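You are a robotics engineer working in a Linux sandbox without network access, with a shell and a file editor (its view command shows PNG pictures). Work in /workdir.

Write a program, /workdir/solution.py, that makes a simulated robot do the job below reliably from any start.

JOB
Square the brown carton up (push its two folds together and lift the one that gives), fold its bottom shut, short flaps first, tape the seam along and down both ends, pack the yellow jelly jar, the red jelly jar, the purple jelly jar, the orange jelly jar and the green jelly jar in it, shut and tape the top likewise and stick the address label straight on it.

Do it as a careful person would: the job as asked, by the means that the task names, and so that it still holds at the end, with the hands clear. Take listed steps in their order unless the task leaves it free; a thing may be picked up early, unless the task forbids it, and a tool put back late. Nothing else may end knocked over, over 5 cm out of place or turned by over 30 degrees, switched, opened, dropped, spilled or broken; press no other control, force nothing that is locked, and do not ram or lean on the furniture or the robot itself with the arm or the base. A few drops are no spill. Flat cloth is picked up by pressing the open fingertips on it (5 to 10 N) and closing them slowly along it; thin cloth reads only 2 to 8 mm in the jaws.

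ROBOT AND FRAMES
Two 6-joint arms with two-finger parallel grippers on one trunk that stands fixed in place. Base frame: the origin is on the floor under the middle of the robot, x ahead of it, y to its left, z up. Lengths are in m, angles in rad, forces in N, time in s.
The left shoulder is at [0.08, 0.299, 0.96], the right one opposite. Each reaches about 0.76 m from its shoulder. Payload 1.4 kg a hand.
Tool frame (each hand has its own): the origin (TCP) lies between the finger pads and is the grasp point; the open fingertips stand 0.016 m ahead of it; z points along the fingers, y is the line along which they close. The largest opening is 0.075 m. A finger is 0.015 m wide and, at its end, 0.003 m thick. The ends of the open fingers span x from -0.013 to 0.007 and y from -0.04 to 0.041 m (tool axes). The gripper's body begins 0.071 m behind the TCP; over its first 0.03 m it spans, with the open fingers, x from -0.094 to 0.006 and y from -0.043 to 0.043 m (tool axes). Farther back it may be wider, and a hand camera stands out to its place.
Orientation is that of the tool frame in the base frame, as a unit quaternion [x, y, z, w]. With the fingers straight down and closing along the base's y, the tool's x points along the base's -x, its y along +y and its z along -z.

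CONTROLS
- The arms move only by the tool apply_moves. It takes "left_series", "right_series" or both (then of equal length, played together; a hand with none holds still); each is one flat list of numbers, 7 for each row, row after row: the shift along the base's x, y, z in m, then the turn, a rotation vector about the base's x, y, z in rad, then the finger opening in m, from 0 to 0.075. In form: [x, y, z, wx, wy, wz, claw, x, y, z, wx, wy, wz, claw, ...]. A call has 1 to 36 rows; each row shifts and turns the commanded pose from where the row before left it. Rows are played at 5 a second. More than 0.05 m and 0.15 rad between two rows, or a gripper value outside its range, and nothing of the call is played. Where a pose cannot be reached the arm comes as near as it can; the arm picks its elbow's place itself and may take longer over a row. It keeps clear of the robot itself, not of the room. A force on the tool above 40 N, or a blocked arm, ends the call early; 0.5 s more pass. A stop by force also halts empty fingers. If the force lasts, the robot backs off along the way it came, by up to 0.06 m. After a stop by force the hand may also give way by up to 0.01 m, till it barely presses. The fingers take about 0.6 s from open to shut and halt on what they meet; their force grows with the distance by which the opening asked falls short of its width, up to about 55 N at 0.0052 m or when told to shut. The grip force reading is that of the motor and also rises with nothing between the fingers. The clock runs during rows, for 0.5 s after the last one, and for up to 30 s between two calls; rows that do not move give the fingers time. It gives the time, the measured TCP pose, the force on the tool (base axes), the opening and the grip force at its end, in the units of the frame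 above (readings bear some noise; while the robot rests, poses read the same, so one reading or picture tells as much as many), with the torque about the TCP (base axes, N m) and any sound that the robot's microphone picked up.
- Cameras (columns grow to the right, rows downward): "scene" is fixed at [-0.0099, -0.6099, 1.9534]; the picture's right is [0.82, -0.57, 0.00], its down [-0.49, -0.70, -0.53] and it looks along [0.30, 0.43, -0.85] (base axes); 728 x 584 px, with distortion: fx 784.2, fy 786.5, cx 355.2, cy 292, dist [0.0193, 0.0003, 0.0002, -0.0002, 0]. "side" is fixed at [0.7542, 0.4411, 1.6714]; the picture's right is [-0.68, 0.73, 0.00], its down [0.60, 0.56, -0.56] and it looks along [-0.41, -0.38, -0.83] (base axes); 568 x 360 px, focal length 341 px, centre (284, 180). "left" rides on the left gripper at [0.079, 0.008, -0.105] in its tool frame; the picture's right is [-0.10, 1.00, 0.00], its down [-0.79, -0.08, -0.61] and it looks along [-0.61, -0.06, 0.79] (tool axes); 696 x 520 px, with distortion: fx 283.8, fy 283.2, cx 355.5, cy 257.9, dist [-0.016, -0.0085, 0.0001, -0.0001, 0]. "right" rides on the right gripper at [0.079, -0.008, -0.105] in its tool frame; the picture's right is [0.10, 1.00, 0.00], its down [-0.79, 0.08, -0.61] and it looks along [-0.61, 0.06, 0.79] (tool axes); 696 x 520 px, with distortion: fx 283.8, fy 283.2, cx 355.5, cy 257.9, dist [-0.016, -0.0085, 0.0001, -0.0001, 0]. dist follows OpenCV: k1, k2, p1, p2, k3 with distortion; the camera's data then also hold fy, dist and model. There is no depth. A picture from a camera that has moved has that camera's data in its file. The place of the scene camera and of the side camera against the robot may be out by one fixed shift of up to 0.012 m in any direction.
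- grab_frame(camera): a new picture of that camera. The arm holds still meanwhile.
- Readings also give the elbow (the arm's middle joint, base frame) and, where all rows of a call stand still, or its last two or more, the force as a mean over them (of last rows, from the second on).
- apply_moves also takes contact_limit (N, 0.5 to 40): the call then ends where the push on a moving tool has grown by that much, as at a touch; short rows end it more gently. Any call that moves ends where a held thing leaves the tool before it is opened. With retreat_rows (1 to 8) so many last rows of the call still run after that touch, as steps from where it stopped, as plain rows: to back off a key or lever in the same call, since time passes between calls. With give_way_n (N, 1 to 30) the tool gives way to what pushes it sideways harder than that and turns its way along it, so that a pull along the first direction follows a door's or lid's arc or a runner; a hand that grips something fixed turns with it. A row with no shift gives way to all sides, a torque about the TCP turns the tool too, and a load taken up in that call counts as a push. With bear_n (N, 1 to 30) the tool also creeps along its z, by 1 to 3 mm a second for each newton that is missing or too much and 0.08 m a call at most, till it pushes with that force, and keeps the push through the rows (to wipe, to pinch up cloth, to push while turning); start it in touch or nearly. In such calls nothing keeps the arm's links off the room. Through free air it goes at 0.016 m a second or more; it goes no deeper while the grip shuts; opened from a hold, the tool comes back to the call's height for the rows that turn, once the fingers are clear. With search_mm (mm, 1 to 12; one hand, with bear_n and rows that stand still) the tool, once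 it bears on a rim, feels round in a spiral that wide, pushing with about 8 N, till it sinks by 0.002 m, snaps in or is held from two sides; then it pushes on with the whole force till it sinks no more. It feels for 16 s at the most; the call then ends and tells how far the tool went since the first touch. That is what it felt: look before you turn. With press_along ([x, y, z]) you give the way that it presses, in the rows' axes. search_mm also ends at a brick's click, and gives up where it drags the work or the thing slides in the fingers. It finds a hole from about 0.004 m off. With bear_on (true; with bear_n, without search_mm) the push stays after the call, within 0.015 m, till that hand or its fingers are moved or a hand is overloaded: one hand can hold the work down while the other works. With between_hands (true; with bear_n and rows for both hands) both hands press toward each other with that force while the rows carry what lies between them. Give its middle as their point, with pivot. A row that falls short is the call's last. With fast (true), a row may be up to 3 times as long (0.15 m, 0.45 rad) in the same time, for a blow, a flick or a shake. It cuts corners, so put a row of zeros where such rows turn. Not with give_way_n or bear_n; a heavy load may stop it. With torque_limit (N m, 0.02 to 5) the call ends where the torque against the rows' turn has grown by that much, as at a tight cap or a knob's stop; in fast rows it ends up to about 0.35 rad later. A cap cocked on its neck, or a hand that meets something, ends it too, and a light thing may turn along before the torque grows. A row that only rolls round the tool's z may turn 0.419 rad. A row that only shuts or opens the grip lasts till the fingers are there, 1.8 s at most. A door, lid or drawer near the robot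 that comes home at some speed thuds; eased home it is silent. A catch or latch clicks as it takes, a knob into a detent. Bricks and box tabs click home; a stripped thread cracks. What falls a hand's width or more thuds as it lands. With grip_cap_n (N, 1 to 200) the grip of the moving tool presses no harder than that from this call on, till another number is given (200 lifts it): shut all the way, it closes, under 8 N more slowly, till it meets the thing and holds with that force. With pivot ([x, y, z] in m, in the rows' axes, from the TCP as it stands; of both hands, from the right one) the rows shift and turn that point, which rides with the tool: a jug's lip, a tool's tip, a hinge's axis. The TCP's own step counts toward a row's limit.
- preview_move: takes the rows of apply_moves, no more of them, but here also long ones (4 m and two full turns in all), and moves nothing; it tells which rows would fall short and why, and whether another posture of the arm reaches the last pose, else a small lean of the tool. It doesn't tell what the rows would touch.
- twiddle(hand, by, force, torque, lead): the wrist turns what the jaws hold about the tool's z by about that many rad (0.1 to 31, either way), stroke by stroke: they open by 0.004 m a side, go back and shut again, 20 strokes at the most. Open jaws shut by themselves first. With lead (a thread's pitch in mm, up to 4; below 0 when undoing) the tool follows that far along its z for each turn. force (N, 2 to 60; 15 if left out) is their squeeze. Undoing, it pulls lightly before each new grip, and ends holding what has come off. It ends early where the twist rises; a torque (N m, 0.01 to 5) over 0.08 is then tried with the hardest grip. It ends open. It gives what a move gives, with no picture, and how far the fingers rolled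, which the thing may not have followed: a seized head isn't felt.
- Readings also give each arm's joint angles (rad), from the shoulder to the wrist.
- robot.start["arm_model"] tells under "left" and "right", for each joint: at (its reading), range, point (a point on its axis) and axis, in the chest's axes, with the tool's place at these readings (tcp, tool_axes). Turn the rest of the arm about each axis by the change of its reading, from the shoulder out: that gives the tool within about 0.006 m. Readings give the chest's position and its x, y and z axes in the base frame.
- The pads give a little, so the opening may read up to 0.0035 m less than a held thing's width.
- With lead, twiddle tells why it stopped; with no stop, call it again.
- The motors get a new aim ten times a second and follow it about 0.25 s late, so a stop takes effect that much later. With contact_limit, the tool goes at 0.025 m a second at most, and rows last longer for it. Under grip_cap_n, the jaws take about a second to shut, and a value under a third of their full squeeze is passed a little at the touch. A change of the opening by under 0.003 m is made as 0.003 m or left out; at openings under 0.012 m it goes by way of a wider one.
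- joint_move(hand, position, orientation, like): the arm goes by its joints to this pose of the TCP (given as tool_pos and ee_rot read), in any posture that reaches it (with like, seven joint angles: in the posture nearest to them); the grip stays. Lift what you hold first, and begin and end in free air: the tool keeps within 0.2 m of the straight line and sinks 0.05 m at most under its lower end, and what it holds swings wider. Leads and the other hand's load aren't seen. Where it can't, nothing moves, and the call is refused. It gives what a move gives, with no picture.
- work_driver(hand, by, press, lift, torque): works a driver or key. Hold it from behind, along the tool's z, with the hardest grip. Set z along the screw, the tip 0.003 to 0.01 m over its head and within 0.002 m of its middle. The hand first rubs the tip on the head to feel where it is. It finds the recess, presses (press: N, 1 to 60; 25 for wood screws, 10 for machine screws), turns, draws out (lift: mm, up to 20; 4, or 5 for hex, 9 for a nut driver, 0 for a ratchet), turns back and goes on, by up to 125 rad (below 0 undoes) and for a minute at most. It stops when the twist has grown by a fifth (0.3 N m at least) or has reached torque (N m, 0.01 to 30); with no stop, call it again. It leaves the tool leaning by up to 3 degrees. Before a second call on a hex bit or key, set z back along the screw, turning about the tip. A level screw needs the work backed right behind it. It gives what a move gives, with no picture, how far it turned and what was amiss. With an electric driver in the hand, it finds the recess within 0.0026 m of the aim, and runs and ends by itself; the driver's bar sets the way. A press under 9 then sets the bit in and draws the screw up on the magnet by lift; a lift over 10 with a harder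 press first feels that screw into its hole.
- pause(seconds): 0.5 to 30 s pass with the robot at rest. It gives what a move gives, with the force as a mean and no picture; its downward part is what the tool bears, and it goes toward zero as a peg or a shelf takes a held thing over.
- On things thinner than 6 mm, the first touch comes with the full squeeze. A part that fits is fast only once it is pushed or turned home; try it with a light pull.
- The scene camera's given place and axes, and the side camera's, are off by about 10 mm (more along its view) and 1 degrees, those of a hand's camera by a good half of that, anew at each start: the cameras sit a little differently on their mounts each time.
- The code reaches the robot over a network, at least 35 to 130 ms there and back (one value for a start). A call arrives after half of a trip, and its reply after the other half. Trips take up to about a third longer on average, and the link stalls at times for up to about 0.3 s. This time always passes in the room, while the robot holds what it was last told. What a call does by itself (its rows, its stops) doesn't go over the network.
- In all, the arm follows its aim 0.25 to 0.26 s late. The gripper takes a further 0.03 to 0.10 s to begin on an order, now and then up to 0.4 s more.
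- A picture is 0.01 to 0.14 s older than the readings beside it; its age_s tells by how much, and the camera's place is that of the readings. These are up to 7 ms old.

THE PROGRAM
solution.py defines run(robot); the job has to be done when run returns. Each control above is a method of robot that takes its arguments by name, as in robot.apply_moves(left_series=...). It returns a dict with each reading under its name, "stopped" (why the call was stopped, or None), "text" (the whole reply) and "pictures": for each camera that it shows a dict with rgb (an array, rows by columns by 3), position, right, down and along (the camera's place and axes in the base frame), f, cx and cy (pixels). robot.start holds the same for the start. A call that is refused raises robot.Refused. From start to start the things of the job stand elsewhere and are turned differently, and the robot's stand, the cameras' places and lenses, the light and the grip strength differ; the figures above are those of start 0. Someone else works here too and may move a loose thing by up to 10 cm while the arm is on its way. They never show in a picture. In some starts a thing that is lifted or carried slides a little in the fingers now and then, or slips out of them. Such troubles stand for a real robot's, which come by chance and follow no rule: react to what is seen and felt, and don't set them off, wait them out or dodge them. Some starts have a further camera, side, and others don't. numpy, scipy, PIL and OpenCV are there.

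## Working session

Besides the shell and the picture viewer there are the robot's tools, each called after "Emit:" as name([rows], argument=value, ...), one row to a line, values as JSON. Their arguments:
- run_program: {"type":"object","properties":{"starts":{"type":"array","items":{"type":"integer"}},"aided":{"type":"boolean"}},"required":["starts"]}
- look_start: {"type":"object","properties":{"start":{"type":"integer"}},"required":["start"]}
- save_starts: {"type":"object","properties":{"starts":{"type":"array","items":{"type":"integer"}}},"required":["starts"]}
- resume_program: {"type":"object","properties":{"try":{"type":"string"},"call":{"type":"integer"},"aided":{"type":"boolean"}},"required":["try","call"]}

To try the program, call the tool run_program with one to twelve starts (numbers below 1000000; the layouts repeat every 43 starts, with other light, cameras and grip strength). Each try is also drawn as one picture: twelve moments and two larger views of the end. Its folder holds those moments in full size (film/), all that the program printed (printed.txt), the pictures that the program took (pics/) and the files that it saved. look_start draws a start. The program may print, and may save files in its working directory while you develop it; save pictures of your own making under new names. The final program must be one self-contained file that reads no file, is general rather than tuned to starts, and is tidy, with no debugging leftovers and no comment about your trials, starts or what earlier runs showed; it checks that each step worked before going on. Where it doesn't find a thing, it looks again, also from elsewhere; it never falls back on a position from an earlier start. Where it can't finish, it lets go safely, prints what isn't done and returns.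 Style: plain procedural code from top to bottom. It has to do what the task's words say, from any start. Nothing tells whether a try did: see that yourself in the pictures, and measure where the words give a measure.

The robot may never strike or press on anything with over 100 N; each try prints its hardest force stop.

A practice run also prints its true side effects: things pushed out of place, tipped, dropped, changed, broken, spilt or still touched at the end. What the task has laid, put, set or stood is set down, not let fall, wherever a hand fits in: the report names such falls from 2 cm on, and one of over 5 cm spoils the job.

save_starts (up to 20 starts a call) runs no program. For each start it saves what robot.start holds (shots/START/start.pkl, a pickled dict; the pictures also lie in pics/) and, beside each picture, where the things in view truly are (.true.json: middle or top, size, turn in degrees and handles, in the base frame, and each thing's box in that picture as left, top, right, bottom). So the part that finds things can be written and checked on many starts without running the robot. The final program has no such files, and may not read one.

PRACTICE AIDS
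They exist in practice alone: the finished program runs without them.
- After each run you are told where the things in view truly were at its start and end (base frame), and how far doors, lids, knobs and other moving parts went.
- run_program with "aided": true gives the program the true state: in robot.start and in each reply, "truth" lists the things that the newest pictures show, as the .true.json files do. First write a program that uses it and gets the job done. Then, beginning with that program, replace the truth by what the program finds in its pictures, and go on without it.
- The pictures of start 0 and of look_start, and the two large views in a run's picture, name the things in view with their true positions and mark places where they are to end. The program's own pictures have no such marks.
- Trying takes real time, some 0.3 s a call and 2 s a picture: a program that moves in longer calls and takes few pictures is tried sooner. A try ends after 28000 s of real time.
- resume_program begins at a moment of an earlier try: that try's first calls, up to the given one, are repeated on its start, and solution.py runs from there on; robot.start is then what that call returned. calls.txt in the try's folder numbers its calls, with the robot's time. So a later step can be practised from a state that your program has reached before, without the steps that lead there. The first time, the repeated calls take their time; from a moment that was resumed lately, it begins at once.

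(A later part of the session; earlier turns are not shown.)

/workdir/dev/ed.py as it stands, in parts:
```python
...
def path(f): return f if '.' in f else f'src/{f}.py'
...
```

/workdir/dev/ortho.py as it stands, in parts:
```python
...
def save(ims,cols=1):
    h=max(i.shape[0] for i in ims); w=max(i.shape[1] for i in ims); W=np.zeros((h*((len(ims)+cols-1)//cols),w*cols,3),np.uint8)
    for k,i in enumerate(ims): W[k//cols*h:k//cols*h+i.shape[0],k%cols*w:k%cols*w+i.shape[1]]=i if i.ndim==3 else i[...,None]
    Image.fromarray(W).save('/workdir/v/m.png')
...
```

View /workdir/v/m0.png

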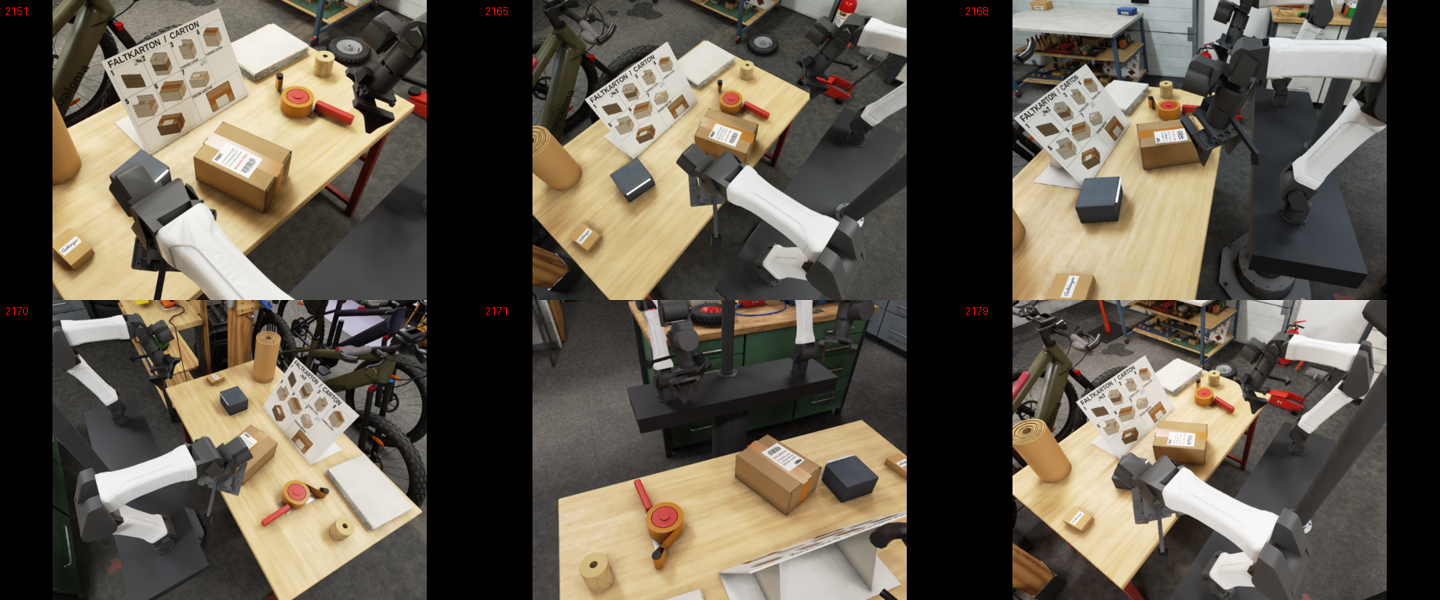

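View /workdir/v/m1.png

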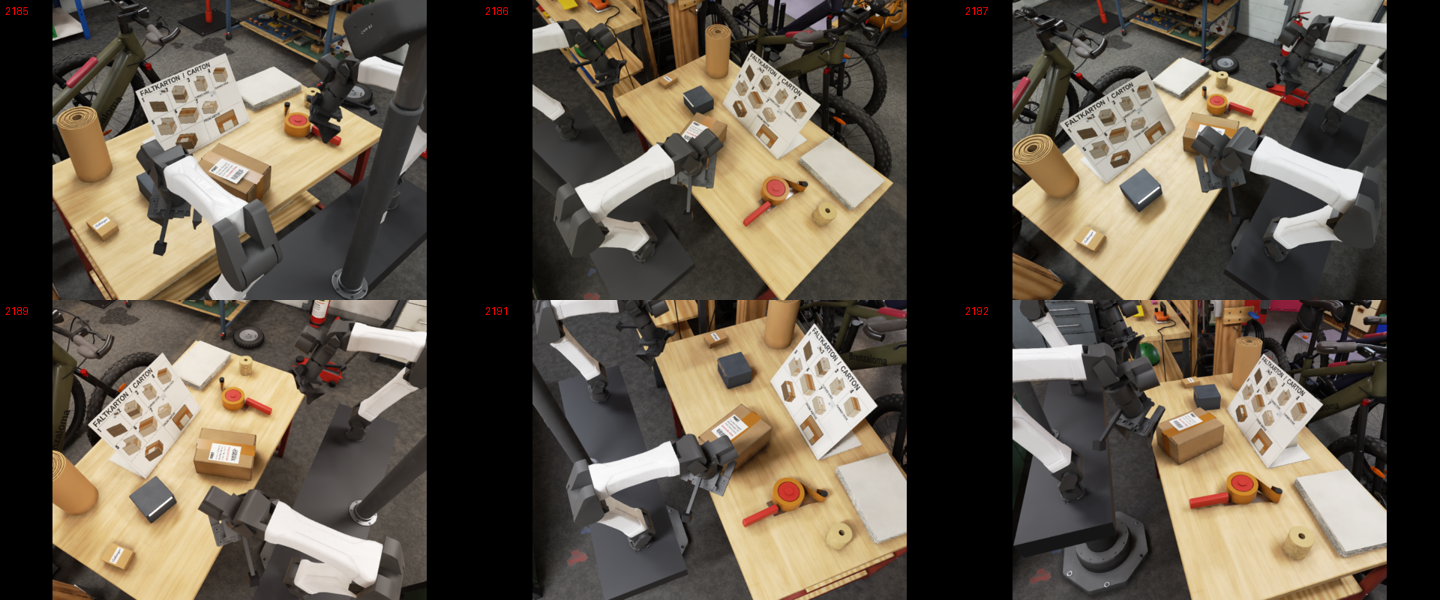

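View /workdir/v/w0.png

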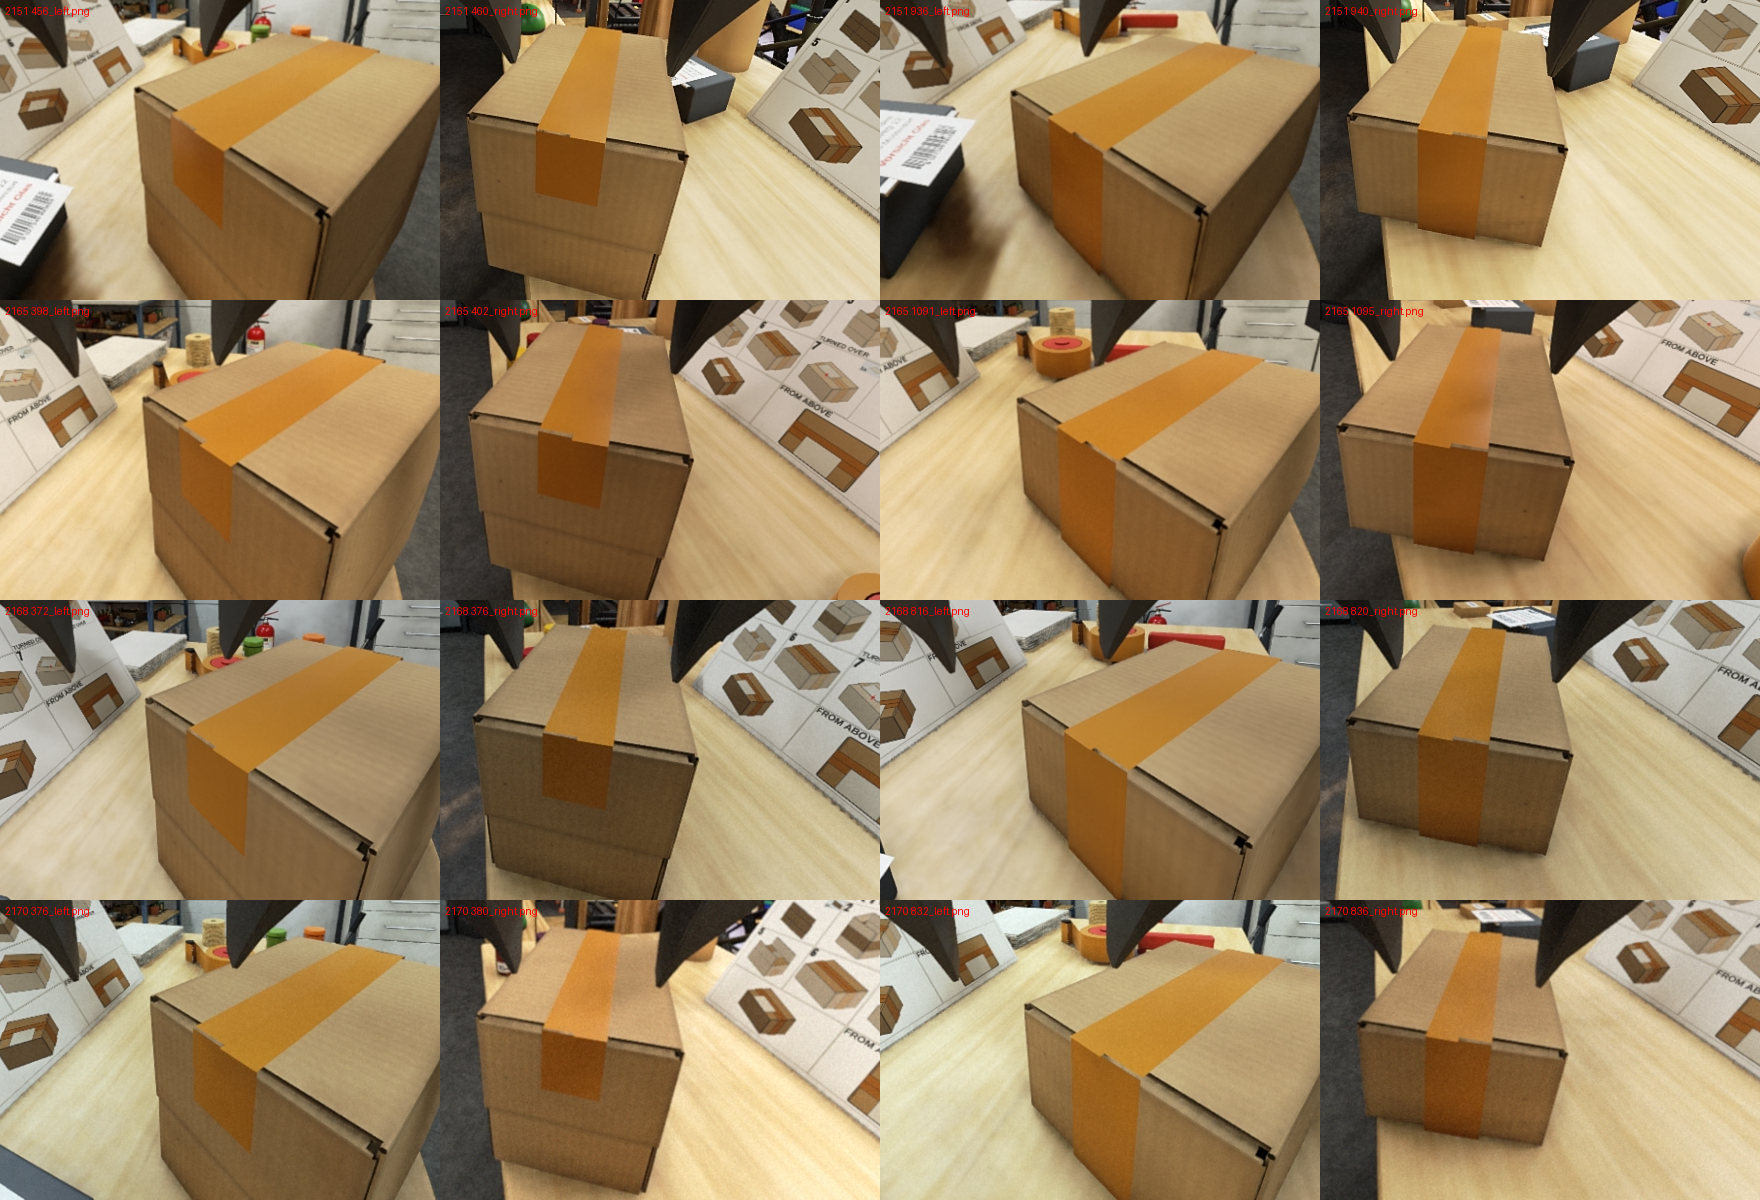

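View /workdir/v/w1.png

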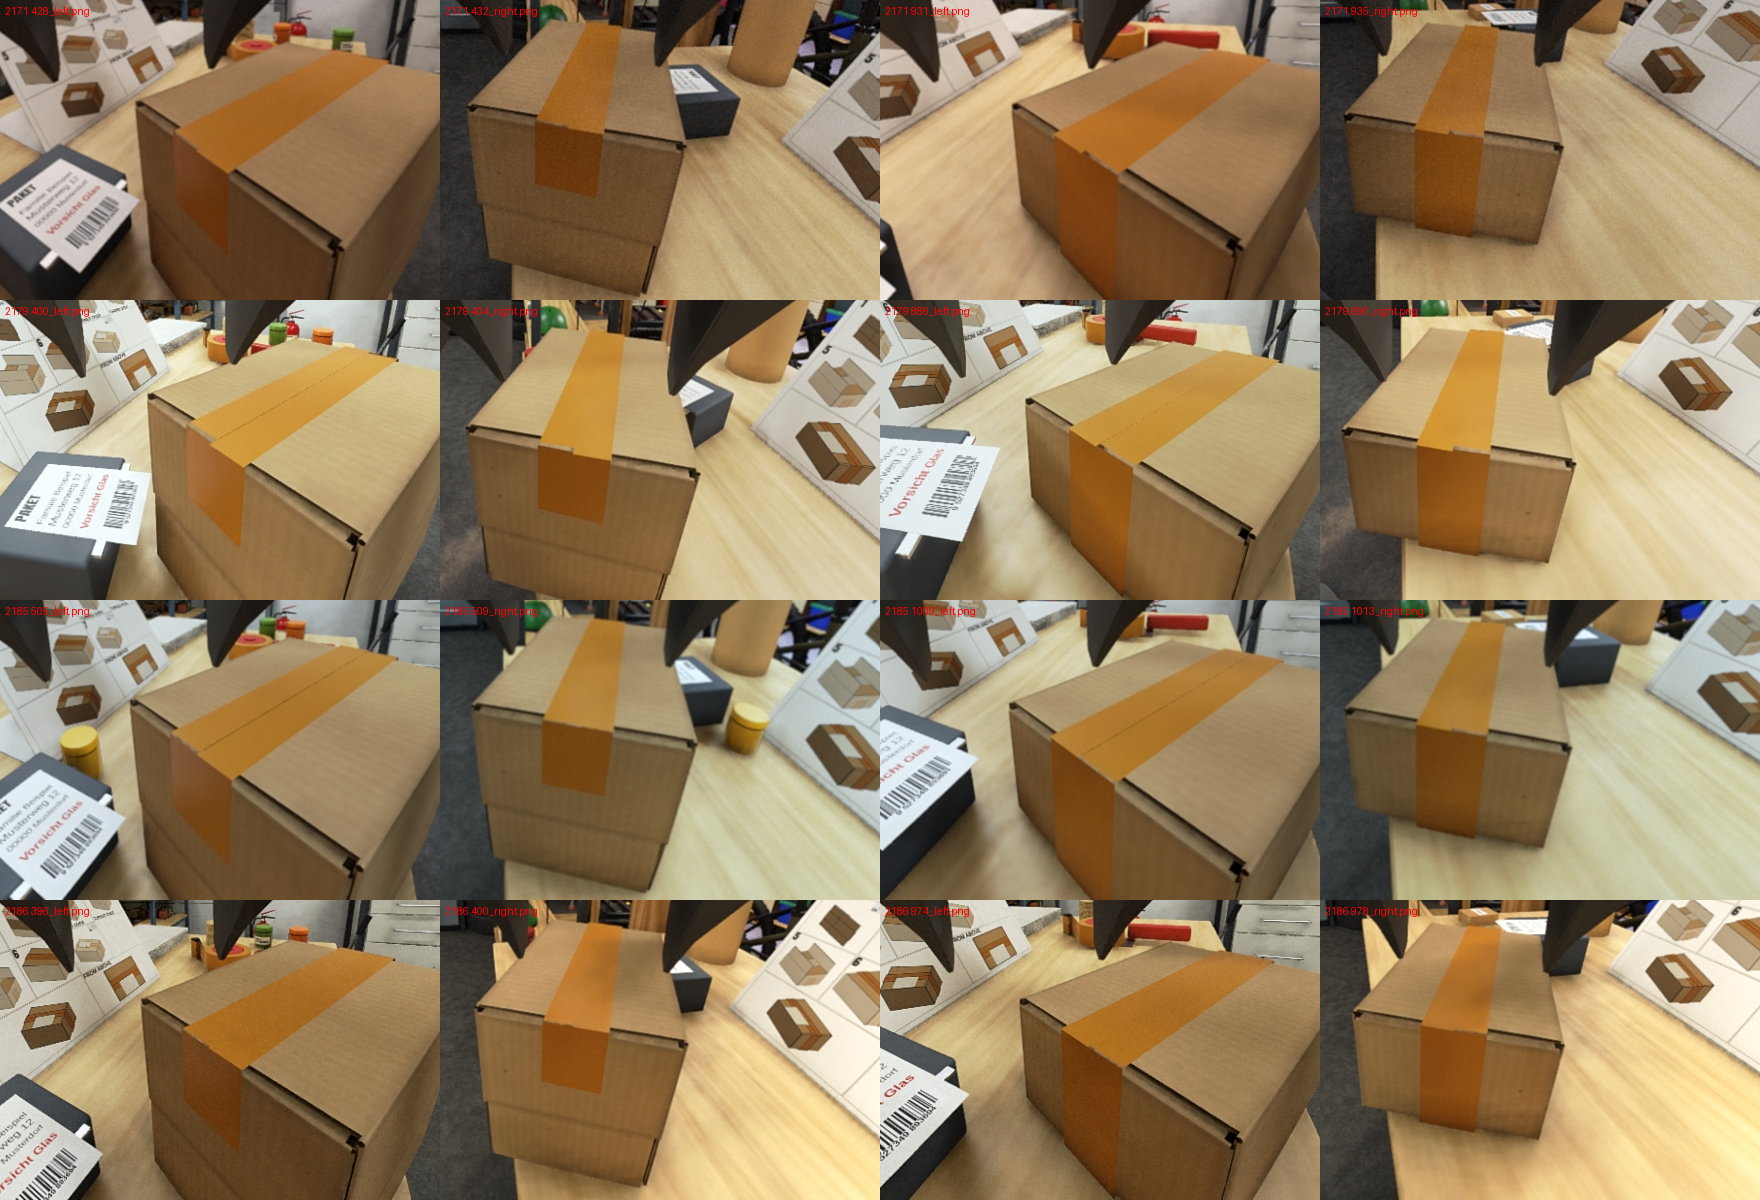

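View /workdir/v/w2.png

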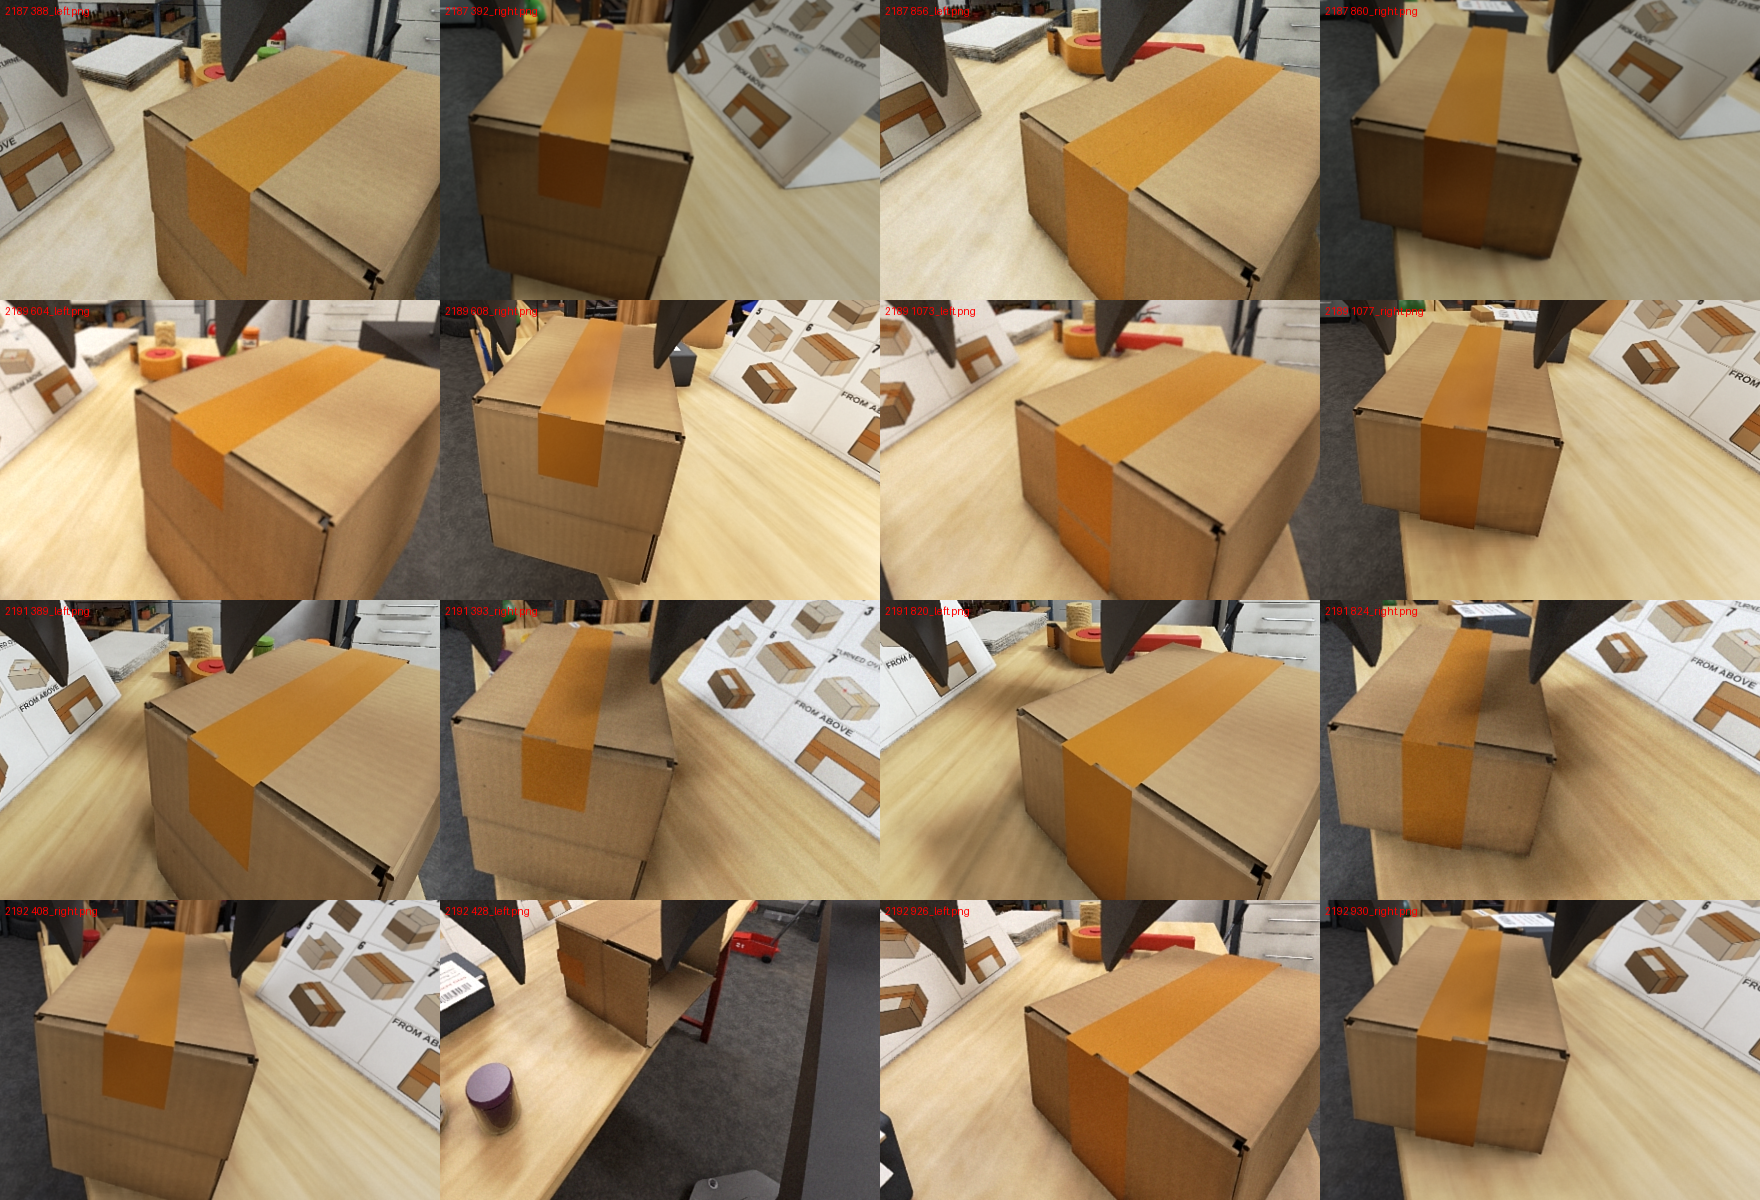

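View /workdir/v/l2.png

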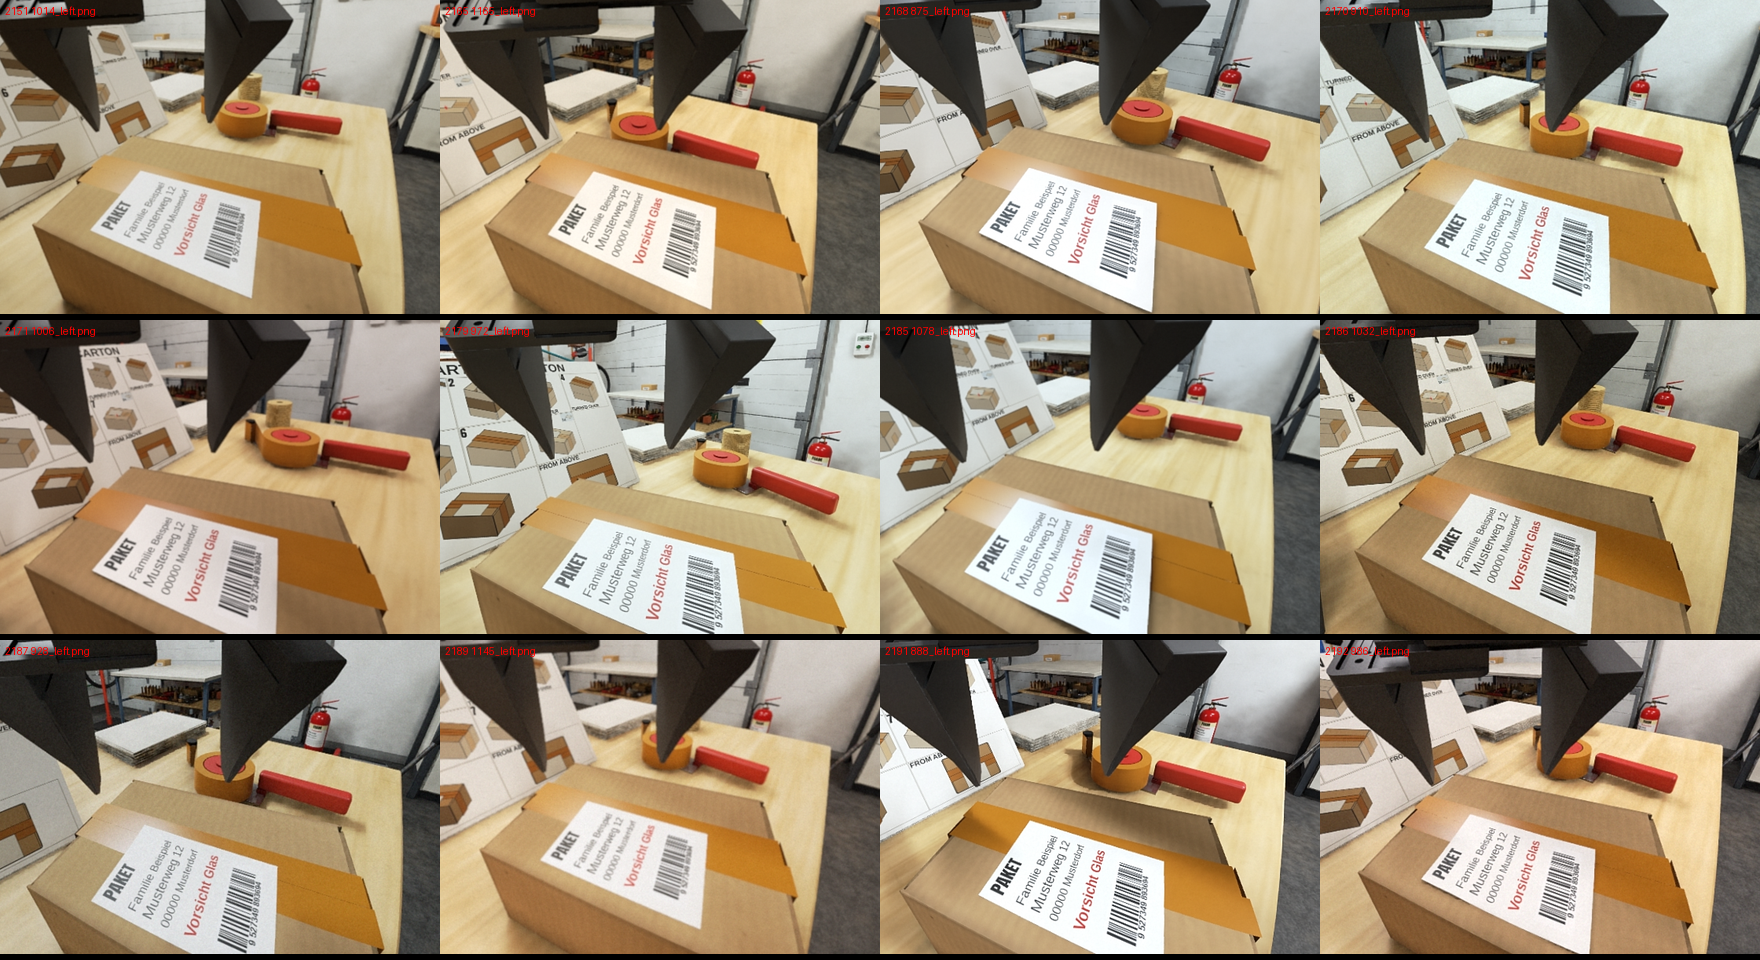

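```bash
cd /workdir && sed -n '/^def choose_label_slant/,/^def run/p' solution.py | head -220; python3 - <<'E'
import glob,os
from PIL import Image, ImageDraw
num=lambda f:int(os.path.basename(f).split('_')[0])
M=Image.new('RGB',(696*2,520*2))
for i,s in enumerate((2185,2168,2187,2192)):
    d=f'runs/147_start{s}'
    f=sorted(glob.glob(d+'/pics/*_left.png'),key=num)[-2]
    t=Image.open(f).convert('RGB').rotate(180)
    ImageDraw.Draw(t).text((5,5),d[-4:]+' '+os.path.basename(f),fill=(255,0,0)); M.paste(t,((i%2)*696,(i//2)*520))
M.save('v/l3.png')
E
```

```text
def choose_label_slant():
    """The left hand holds the label at a slant if it can't lay it down straight otherwise."""
    for S.label_slant in range(0, 21, 4):
        if min(reserve(LEFT, *laying(slope)[:2]) for slope in (34, 6)) > 0.08:
            return


def make_room_for_label():
    """Pushes the carton to the right while the left hand would meet it on taking the label."""
    choose_label_slant()
    for _ in range(3):
        room = gaps(pose_balls(LEFT, label_grip(S.things[LABEL])), S.box.boxes).min()
        if room < 0.008:
            middle = S.box.middle + min(0.022 - room, 0.04) * S.box.axes[:, 1]
            push_carton(LEFT, vec(-0.01, -HALF_WIDTH - CARD, -0.04), EY, pointing(90, 30), 0.06, middle, S.box.yaw)
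            choose_label_slant()


def still_on_feeder(label):
    return agreement([look(camera) for camera in CAMERAS], outline_at(label.p, label.R, [LABEL_EDGES], [FEEDER]), 3) > 0.5


def seen_on_carton(views):
    spots = S.box.middle + (patch(-0.045, 0.045, -0.03, 0.03) + (0, LABEL_LANE, CARD)) @ S.box.axes.T
    return any(colour_layer([view], spots[None], "white").mean() > 0.35 for view in views)


def pinching(heading, tilt):
    return pointing(heading, tilt, -90) @ rot_y(-rad(S.label_slant))


def label_grip(label):
    """Open jaws over and under the end that stands out from the feeder."""
    def at_tilt(tilt):
        return on(frame(label.p, label.R), (0.014 - LABEL_HALF[0], 0, 0), pinching(0, tilt), 0.03)

    return at_tilt(choose((62, 56, 68, 50), lambda tilt: spare(LEFT, [at_tilt(tilt)], back=0.08))[0])


def take_label():
    rest(RIGHT, aside=ASIDE)
    goal = approach(LEFT, LABEL, label_grip, 0.08)
    label = S.things[LABEL]
    move(LEFT, (goal[0] - 0.03 * label.R[:, 0], *goal[1:]), speed=0.06)
    settle(LEFT)
    move(LEFT, goal, speed=0.04)
    settle(LEFT)
    close(LEFT)
    move(LEFT, *[pose(LEFT, goal[0] + label.R @ by) for by in ((-0.01, 0, 0.015), (-0.03, 0, 0.055), (-0.05, 0, 0.115))], speed=0.035)
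    hold(LEFT, LABEL, *where(LEFT))
    S.things["feeder"] = label
    travel(LEFT, laying(34, 0.05))
    if still_on_feeder(label):
        unhold(LEFT)
        S.things[LABEL] = S.things.pop("feeder")
        raise Trouble("the label stayed on the feeder")


def laying(slope, up=0.0):
    """The left hand, which holds the label at this slope with its far end on the carton."""
    a = rad(slope)
    return at(FAR_END + FREE_LENGTH * np.cos(a), LABEL_LANE, 0.004 + up + FREE_LENGTH * np.sin(a), pinching(180, 68))


def press_label():
    """The right fingertips come down on the label's far end and wipe on to its middle."""
    R, _ = choose([pointing(h, t, r) for t in (35, 25, 45) for h in (230, 215, 245) for r in (0, 90, -90)],
                  lambda R: spare(RIGHT, [at(FAR_END + s, LABEL_LANE, z, R) for s, z in ((0.02, 0.04), (0.05, 0.006))], (), other_arm(RIGHT)))
    travel(RIGHT, at(FAR_END + 0.015, LABEL_LANE, 0.046, R))
    settle(RIGHT)
    move(RIGHT, wiping(0.015, 0), wiping(0.015, 6), wiping(0.05, 6), wiping(0.05, 11), speed=0.04)


def wiping(along, press):
    return at(FAR_END + along, LABEL_LANE, 0.006, S.box.axes.T @ S.aim[RIGHT][1], 0.0, (0, 0, -press))


def lay_label():
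    """The left hand lays the label down from its far end; the right one holds it there while the left draws off."""
    rest(RIGHT, aside=ASIDE)
    see_carton(0.004, 1)
    travel(LEFT, laying(34, 0.03), speed=0.1)
    settle(LEFT)
    move(LEFT, *[laying(slope) for slope in (34, 25, 15, 6)], speed=0.04)
    settle(LEFT)
    press_label()
    unhold(LEFT)
    S.label_on = True
    move(LEFT, *[pose(LEFT, claw=0.012)] * 3)
    back, place = S.box.axes[:, 0], S.aim[LEFT][0]
    move(LEFT, pose(LEFT, place + 0.035 * back), pose(LEFT, place + 0.04 * back + 0.04 * EZ), speed=0.03)
    shift(LEFT, vec(0, 0.1, 0.04))
    rest(LEFT)


def wipe_label():
    if not busy(RIGHT):
        press_label()
    move(RIGHT, wiping(0.05, 5), wiping(0.108, 5), speed=0.04)
    lift_off(RIGHT)
    rest(RIGHT)
    view = look_from(LEFT, -0.02, -0.02, 0.08, pointing(120, 25))
    see_carton(0.005, 2)
    if not seen_on_carton([view, *S.views]):
        S.label_on = False
        raise Trouble("the label is not on the carton")


# ---------------------------------------------------------------- after a trouble

def back_off(hand):
    """Takes the hand off the work; it lets go of all but a thing that it carries."""
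    if S.grip[hand] and not (holds_gun(hand) or holds_jar(hand) or S.grip[hand].name == LABEL):
        S.things[S.grip[hand].name] = S.taken_from[S.grip[hand].name]
        unhold(hand)
    ease(hand)
    if not S.grip[hand] and holds(hand, -1, 1):
        move(hand, *[pose(hand, claw=opening(hand) + 0.015)] * 3)
    p, R = where(hand)
    inside = S.box and S.box.stance == STANDING and (abs(tip_in(S.box, hand)[:2]) < (HALF_LENGTH, HALF_WIDTH)).all()
    if inside or S.grip[hand]:
        shift(hand, max(0.08, S.box.middle[2] + 0.13 - p[2]) * EZ, speed=0.08)
    else:
        shift(hand, 0.06 * unit(EZ - 2 * R[:, 2]), speed=0.08)


def put_back(hand):
    if S.grip[hand].name == GUN:
        put_gun_back()
    elif S.grip[hand].name in JARS:
        stand_jar(hand, S.taken_from[S.grip[hand].name].p)
    elif S.grip[hand].name != LABEL:
        put_jar(hand, S.taken_from[S.grip[hand].name].p, S.taken_from[S.grip[hand].name].R)


def withdraw():
    """Empties the hands and takes them out of the way, as far as that can be done."""
    for hand in HANDS:
        with suppress(Trouble):
            back_off(hand)
    for hand in sorted(HANDS, key=lambda h: bool(S.grip[h])):
        with suppress(Trouble):
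            if S.grip[hand]:
                put_back(hand)
            rest(hand)


def short_flaps_covered():
    return S.box.flaps[NEAR_FLAP] > 15 or S.box.flaps[FAR_FLAP] > 22


def see_carton_anew():
    """Bent flaps that no tape holds have sprung half way up, but the short ones may be wedged, or lie under the long ones."""
    loose = S.box.stance == STANDING and not S.tape_holds
    if loose:
        expect(flaps=S.bent * (0.55, 0.55, 0.5, 0.5))
    see_carton(0.015, 6, 8 * (S.box.skew > 10), (10 + S.bent * (0.11, 0.11, 0.02, 0.02)) * loose)
    if loose and short_flaps_covered():
        expect(flaps=[86, 86, *S.box.flaps[2:]])
        see_carton(0.005, 2, 2, (0, 0, 4, 4))


def persist(step, *arguments):
    """Does a step; after a trouble it takes the hands away, looks at the carton again and tries anew."""
    for S.attempt in range(7):
        try:
            if S.attempt and S.box:
                see_carton_anew()
            return step(*arguments)
        except (Trouble, ValueError) as trouble:
            print(f"{step.__name__.replace('_', ' ')}: {trouble}")
            withdraw()
    raise Trouble("a step failed again and again")


# ---------------------------------------------------------------- the job

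def square_carton():
    if S.box.stance == LYING:
        clear_the_way()
        clear_gun_away()
    if S.box.skew < 25:
        open_up()
    if S.box.stance == LYING:
        stand_up()


def fold_short_flaps():
    lean = S.box.flaps[FAR_FLAP]
    hold_far_flap(False)
    if S.box.skew < 80:
        square_up()
    else:
        travel(LEFT, before_flap(LEFT_FLAP, *LEFT_TOUCH))
        see_carton(0.005, 2)
    bend_left_flap()
    draw_into_place()
    change_holding_hand(lean)
    fold_right_flap()
    straddle_short_flaps()


def fold_shut():
    """Goes on from wherever the flaps stand."""
    if not S.tape_holds:
        covered = short_flaps_covered()
        draw_into_place(covered)
        if not covered:
            fold_short_flaps()
        elif S.box.flaps[NEAR_FLAP] < 15:
            press_short_flaps()
        if S.box.flaps[NEAR_FLAP] < 35:
            bend_long_flaps()
        else:
            fold_near_flap()
        shut_far_flap()
        unfold(LEFT, NEAR_FLAP, *NEAR_TOUCH)
    shut_near_flap()
```

View /workdir/v/l3.png

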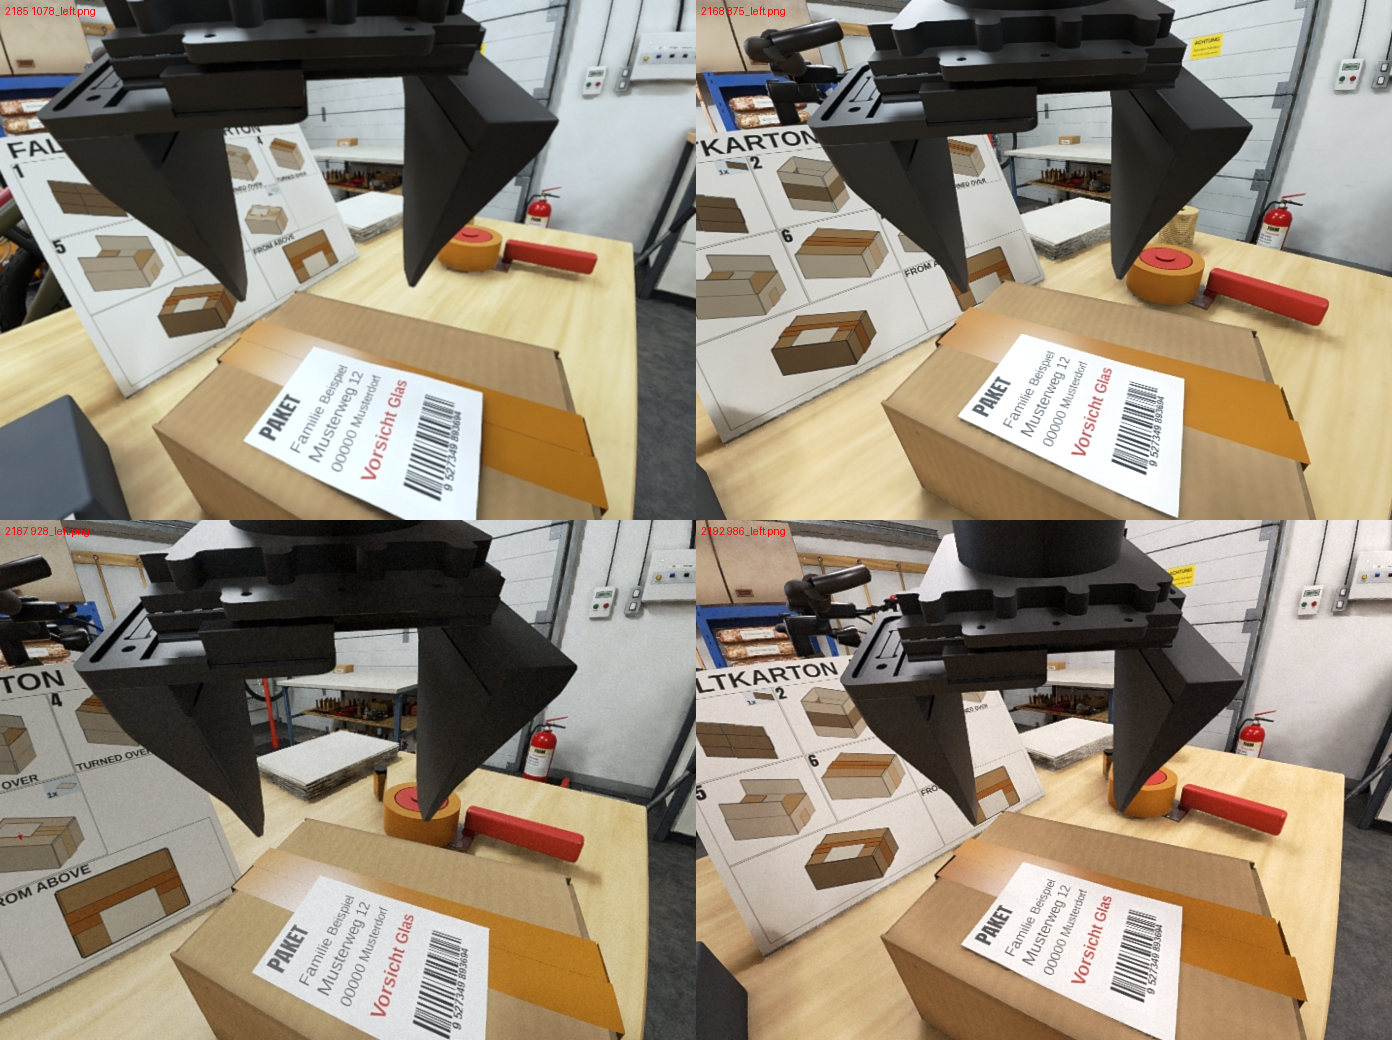

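```bash
cd /workdir && tail -n 75 runs/147_start2185/calls.txt | cut -c1-220; ls runs/147_start2185/pics | sort -n | grep png | tail -30
```

```text
976 1446.6 s grab_frame
977 1449.0 s apply_moves
978 1450.8 s apply_moves
979 1451.9 s pause
980 1452.0 s grab_frame
981 1453.8 s apply_moves
982 1454.8 s pause
983 1454.9 s grab_frame
984 1455.0 s grab_frame
985 1455.1 s grab_frame
986 1460.6 s apply_moves
987 1467.5 s apply_moves
988 1469.5 s apply_moves
989 1472.5 s apply_moves
990 1473.5 s pause
991 1473.6 s grab_frame
992 1473.7 s grab_frame
993 1473.8 s grab_frame
994 1478.4 s apply_moves
995 1481.8 s apply_moves
996 1483.8 s apply_moves
997 1486.8 s apply_moves
998 1487.8 s pause
999 1487.9 s grab_frame
1000 1488.0 s grab_frame
1001 1488.1 s grab_frame
1002 1490.9 s apply_moves
1003 1495.1 s apply_moves
1004 1496.2 s pause
1005 1496.2 s grab_frame
1006 1496.3 s grab_frame
1007 1498.9 s apply_moves
1008 1499.9 s apply_moves
1009 1500.9 s apply_moves
1010 1501.9 s apply_moves
1011 1503.3 s apply_moves
1012 1504.3 s apply_moves
1013 1505.7 s apply_moves
1014 1510.3 s apply_moves
1015 1512.7 s apply_moves
1016 1513.8 s pause
1017 1513.8 s grab_frame
1018 1513.9 s grab_frame
1019 1514.0 s grab_frame
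1020 1515.2 s apply_moves
1021 1516.3 s pause
1022 1516.4 s grab_frame
1023 1516.5 s grab_frame
1024 1516.6 s grab_frame
1025 1518.6 s apply_moves
1026 1519.6 s apply_moves
1027 1522.3 s apply_moves
1028 1526.0 s apply_moves
1029 1527.0 s apply_moves
1030 1527.9 s apply_moves
1031 1528.9 s apply_moves
1032 1529.9 s apply_moves
1033 1530.9 s apply_moves
1034 1534.3 s apply_moves
1035 1535.7 s apply_moves
1036 1538.9 s apply_moves
1037 1540.1 s apply_moves
1038 1543.4 s apply_moves
1039 1546.0 s apply_moves
1040 1547.2 s apply_moves
1041 1548.6 s apply_moves
1042 1551.0 s apply_moves
1043 1554.0 s apply_moves
1044 1555.1 s pause
1045 1555.2 s grab_frame
1046 1558.2 s apply_moves
1047 1559.2 s pause
1048 1559.3 s grab_frame
1049 1559.4 s grab_frame
1050 1559.5 s grab_frame
919_scene.png
951_left.png
952_right.png
953_scene.png
1003_left.png
1004_right.png
1005_scene.png
1009_left.png
1013_right.png
1016_left.png
1017_right.png
1018_scene.png
1024_left.png
1025_right.png
1026_scene.png
1032_left.png
1033_right.png
1034_scene.png
1038_left.png
1039_scene.png
1050_left.png
1051_right.png
1052_scene.png
1055_left.png
1056_right.png
1057_scene.png
1078_left.png
1081_left.png
1082_right.png
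1083_scene.png
```

```bash
cd /workdir && grep -n "FAR_END\b.*=\|FREE_LENGTH.*=\|LABEL_HALF.*=\|LABEL_LANE.*=" src/*.py | head; for f in at on pose move lift_off settle play command; do sed -n "/^def $f(/,/^$/p" solution.py; done; grep -n "bear_n\|contact_limit\|STIFF\|def touch\|def feel\|def press" solution.py
```

```text
src/f_find.py:67:JAR_RADIUS, JAR_HEIGHT, LABEL_HALF = 0.025, 0.065, vec(0.057, 0.038, 0)
src/f_find.py:107:    overhang = [(0 * EZ, np.eye(3), LABEL_HALF + 0.003)] * (name == LABEL)
src/o_label.py:5:LABEL_YAW, LABEL_LANE, FAR_END, FREE_LENGTH, ASIDE = -166, -0.027, -0.057, 0.1, 0.4
def at(u, w, z, R, claw=0.0, push=(0, 0, 0)):
    return on(S.box, (u, w, z), R, claw, push)

def on(base, tip, R, claw=0.0, push=(0, 0, 0)):
    """A waypoint in a frame such as the carton's: the fingertips' place, the hand's axes, its opening and its push."""
    R = base.axes @ R
    return base.middle + base.axes @ tip - R @ TIP, R, claw, np.r_[base.axes @ push, 0, 0, 0]

def pose(hand, p=None, R=None, claw=None, push=None):
    """A waypoint; what is left out stays as the hand is aimed now."""
    if push is not None and len(push) == 3:
        push = np.r_[push, 0, 0, 0]
    return tuple(old if new is None else new for old, new in zip(S.aim[hand], (p, R, claw, push)))

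def move(hand, *path, speed=0.2):
    move_both({hand: path}, speed)

def lift_off(hand, by=0.06):
    ease(hand)
    shift(hand, by * EZ, speed=0.08)

def settle(*hands, within=0.0015, most=6, in_depth=False):
    """Nudges the motors, with up to most newtons, until friction and load no longer keep the hands off their aims."""
    for _ in range(5):
        off = [h for h in hands if off_aim(h, in_depth) > within]
        if not off:
            return
        for h in off:
            J = jacobian(h, S.joints[h])
            trim = S.trim[h] + 0.8 * np.linalg.solve(J.T @ J + 1e-5 * np.eye(6), J.T @ miss(h, in_depth))
            S.trim[h] = trim / max(1, np.max(abs(trim * STIFFNESS) / (most * LEVERS)))
        move_both({h: [S.aim[h]] * 2 for h in off})

def play(rows):
    for first in range(0, len(next(iter(rows.values()))), 36):
        series, commands = {}, {}
        for h in rows:
            commands[h], numbers = [S.command[h]], []
            for p, R, claw, push in rows[h][first:first + 36]:
                (p0, R0), (p1, R1) = commands[h][-1], command_for(h, p, R, push)
                share = 1 / max(1, np.linalg.norm(p1 - p0) / 0.049, np.linalg.norm(rotvec(R1 @ R0.T)) / 0.148)
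                shift, spin = share * (p1 - p0), share * rotvec(R1 @ R0.T)
                commands[h].append((p0 + shift, turn(spin) @ R0))
                numbers += [*shift, *spin, np.clip(claw, 0, WIDE)]
            series[h + "_series"] = [float(v) for v in numbers]
        stopped = call("apply_moves", **series)["stopped"]
        for h in rows:
            S.command[h], S.aim[h] = commands[h][-1], rows[h][:first + 36][-1]
            if any(key.startswith(h + " hand out of reach") for key in S.reply):
                S.adrift.add(h)
                stopped = stopped or (off_aim(h) > 0.025 and "out of reach")
        if stopped and not only_sagged(stopped, len(numbers) // 7):
            for h in HANDS:
                S.adrift.add(h)
                S.command[h] = aim_here(h)
            raise Trouble(f"a move was stopped ({stopped})")

84:STIFFNESS, LEVERS = vec(80, 80, 80, 10, 10, 10), vec(0.6, 0.6, 0.55, 0.26, 0.19, 0.08)
379:        give = torques(hand, q, push) * (1 / STIFFNESS + FLEX)
505:            S.trim[h] = trim / max(1, np.max(abs(trim * STIFFNESS) / (most * LEVERS)))
1734:def press_short_flaps():
2585:def press_label():
```

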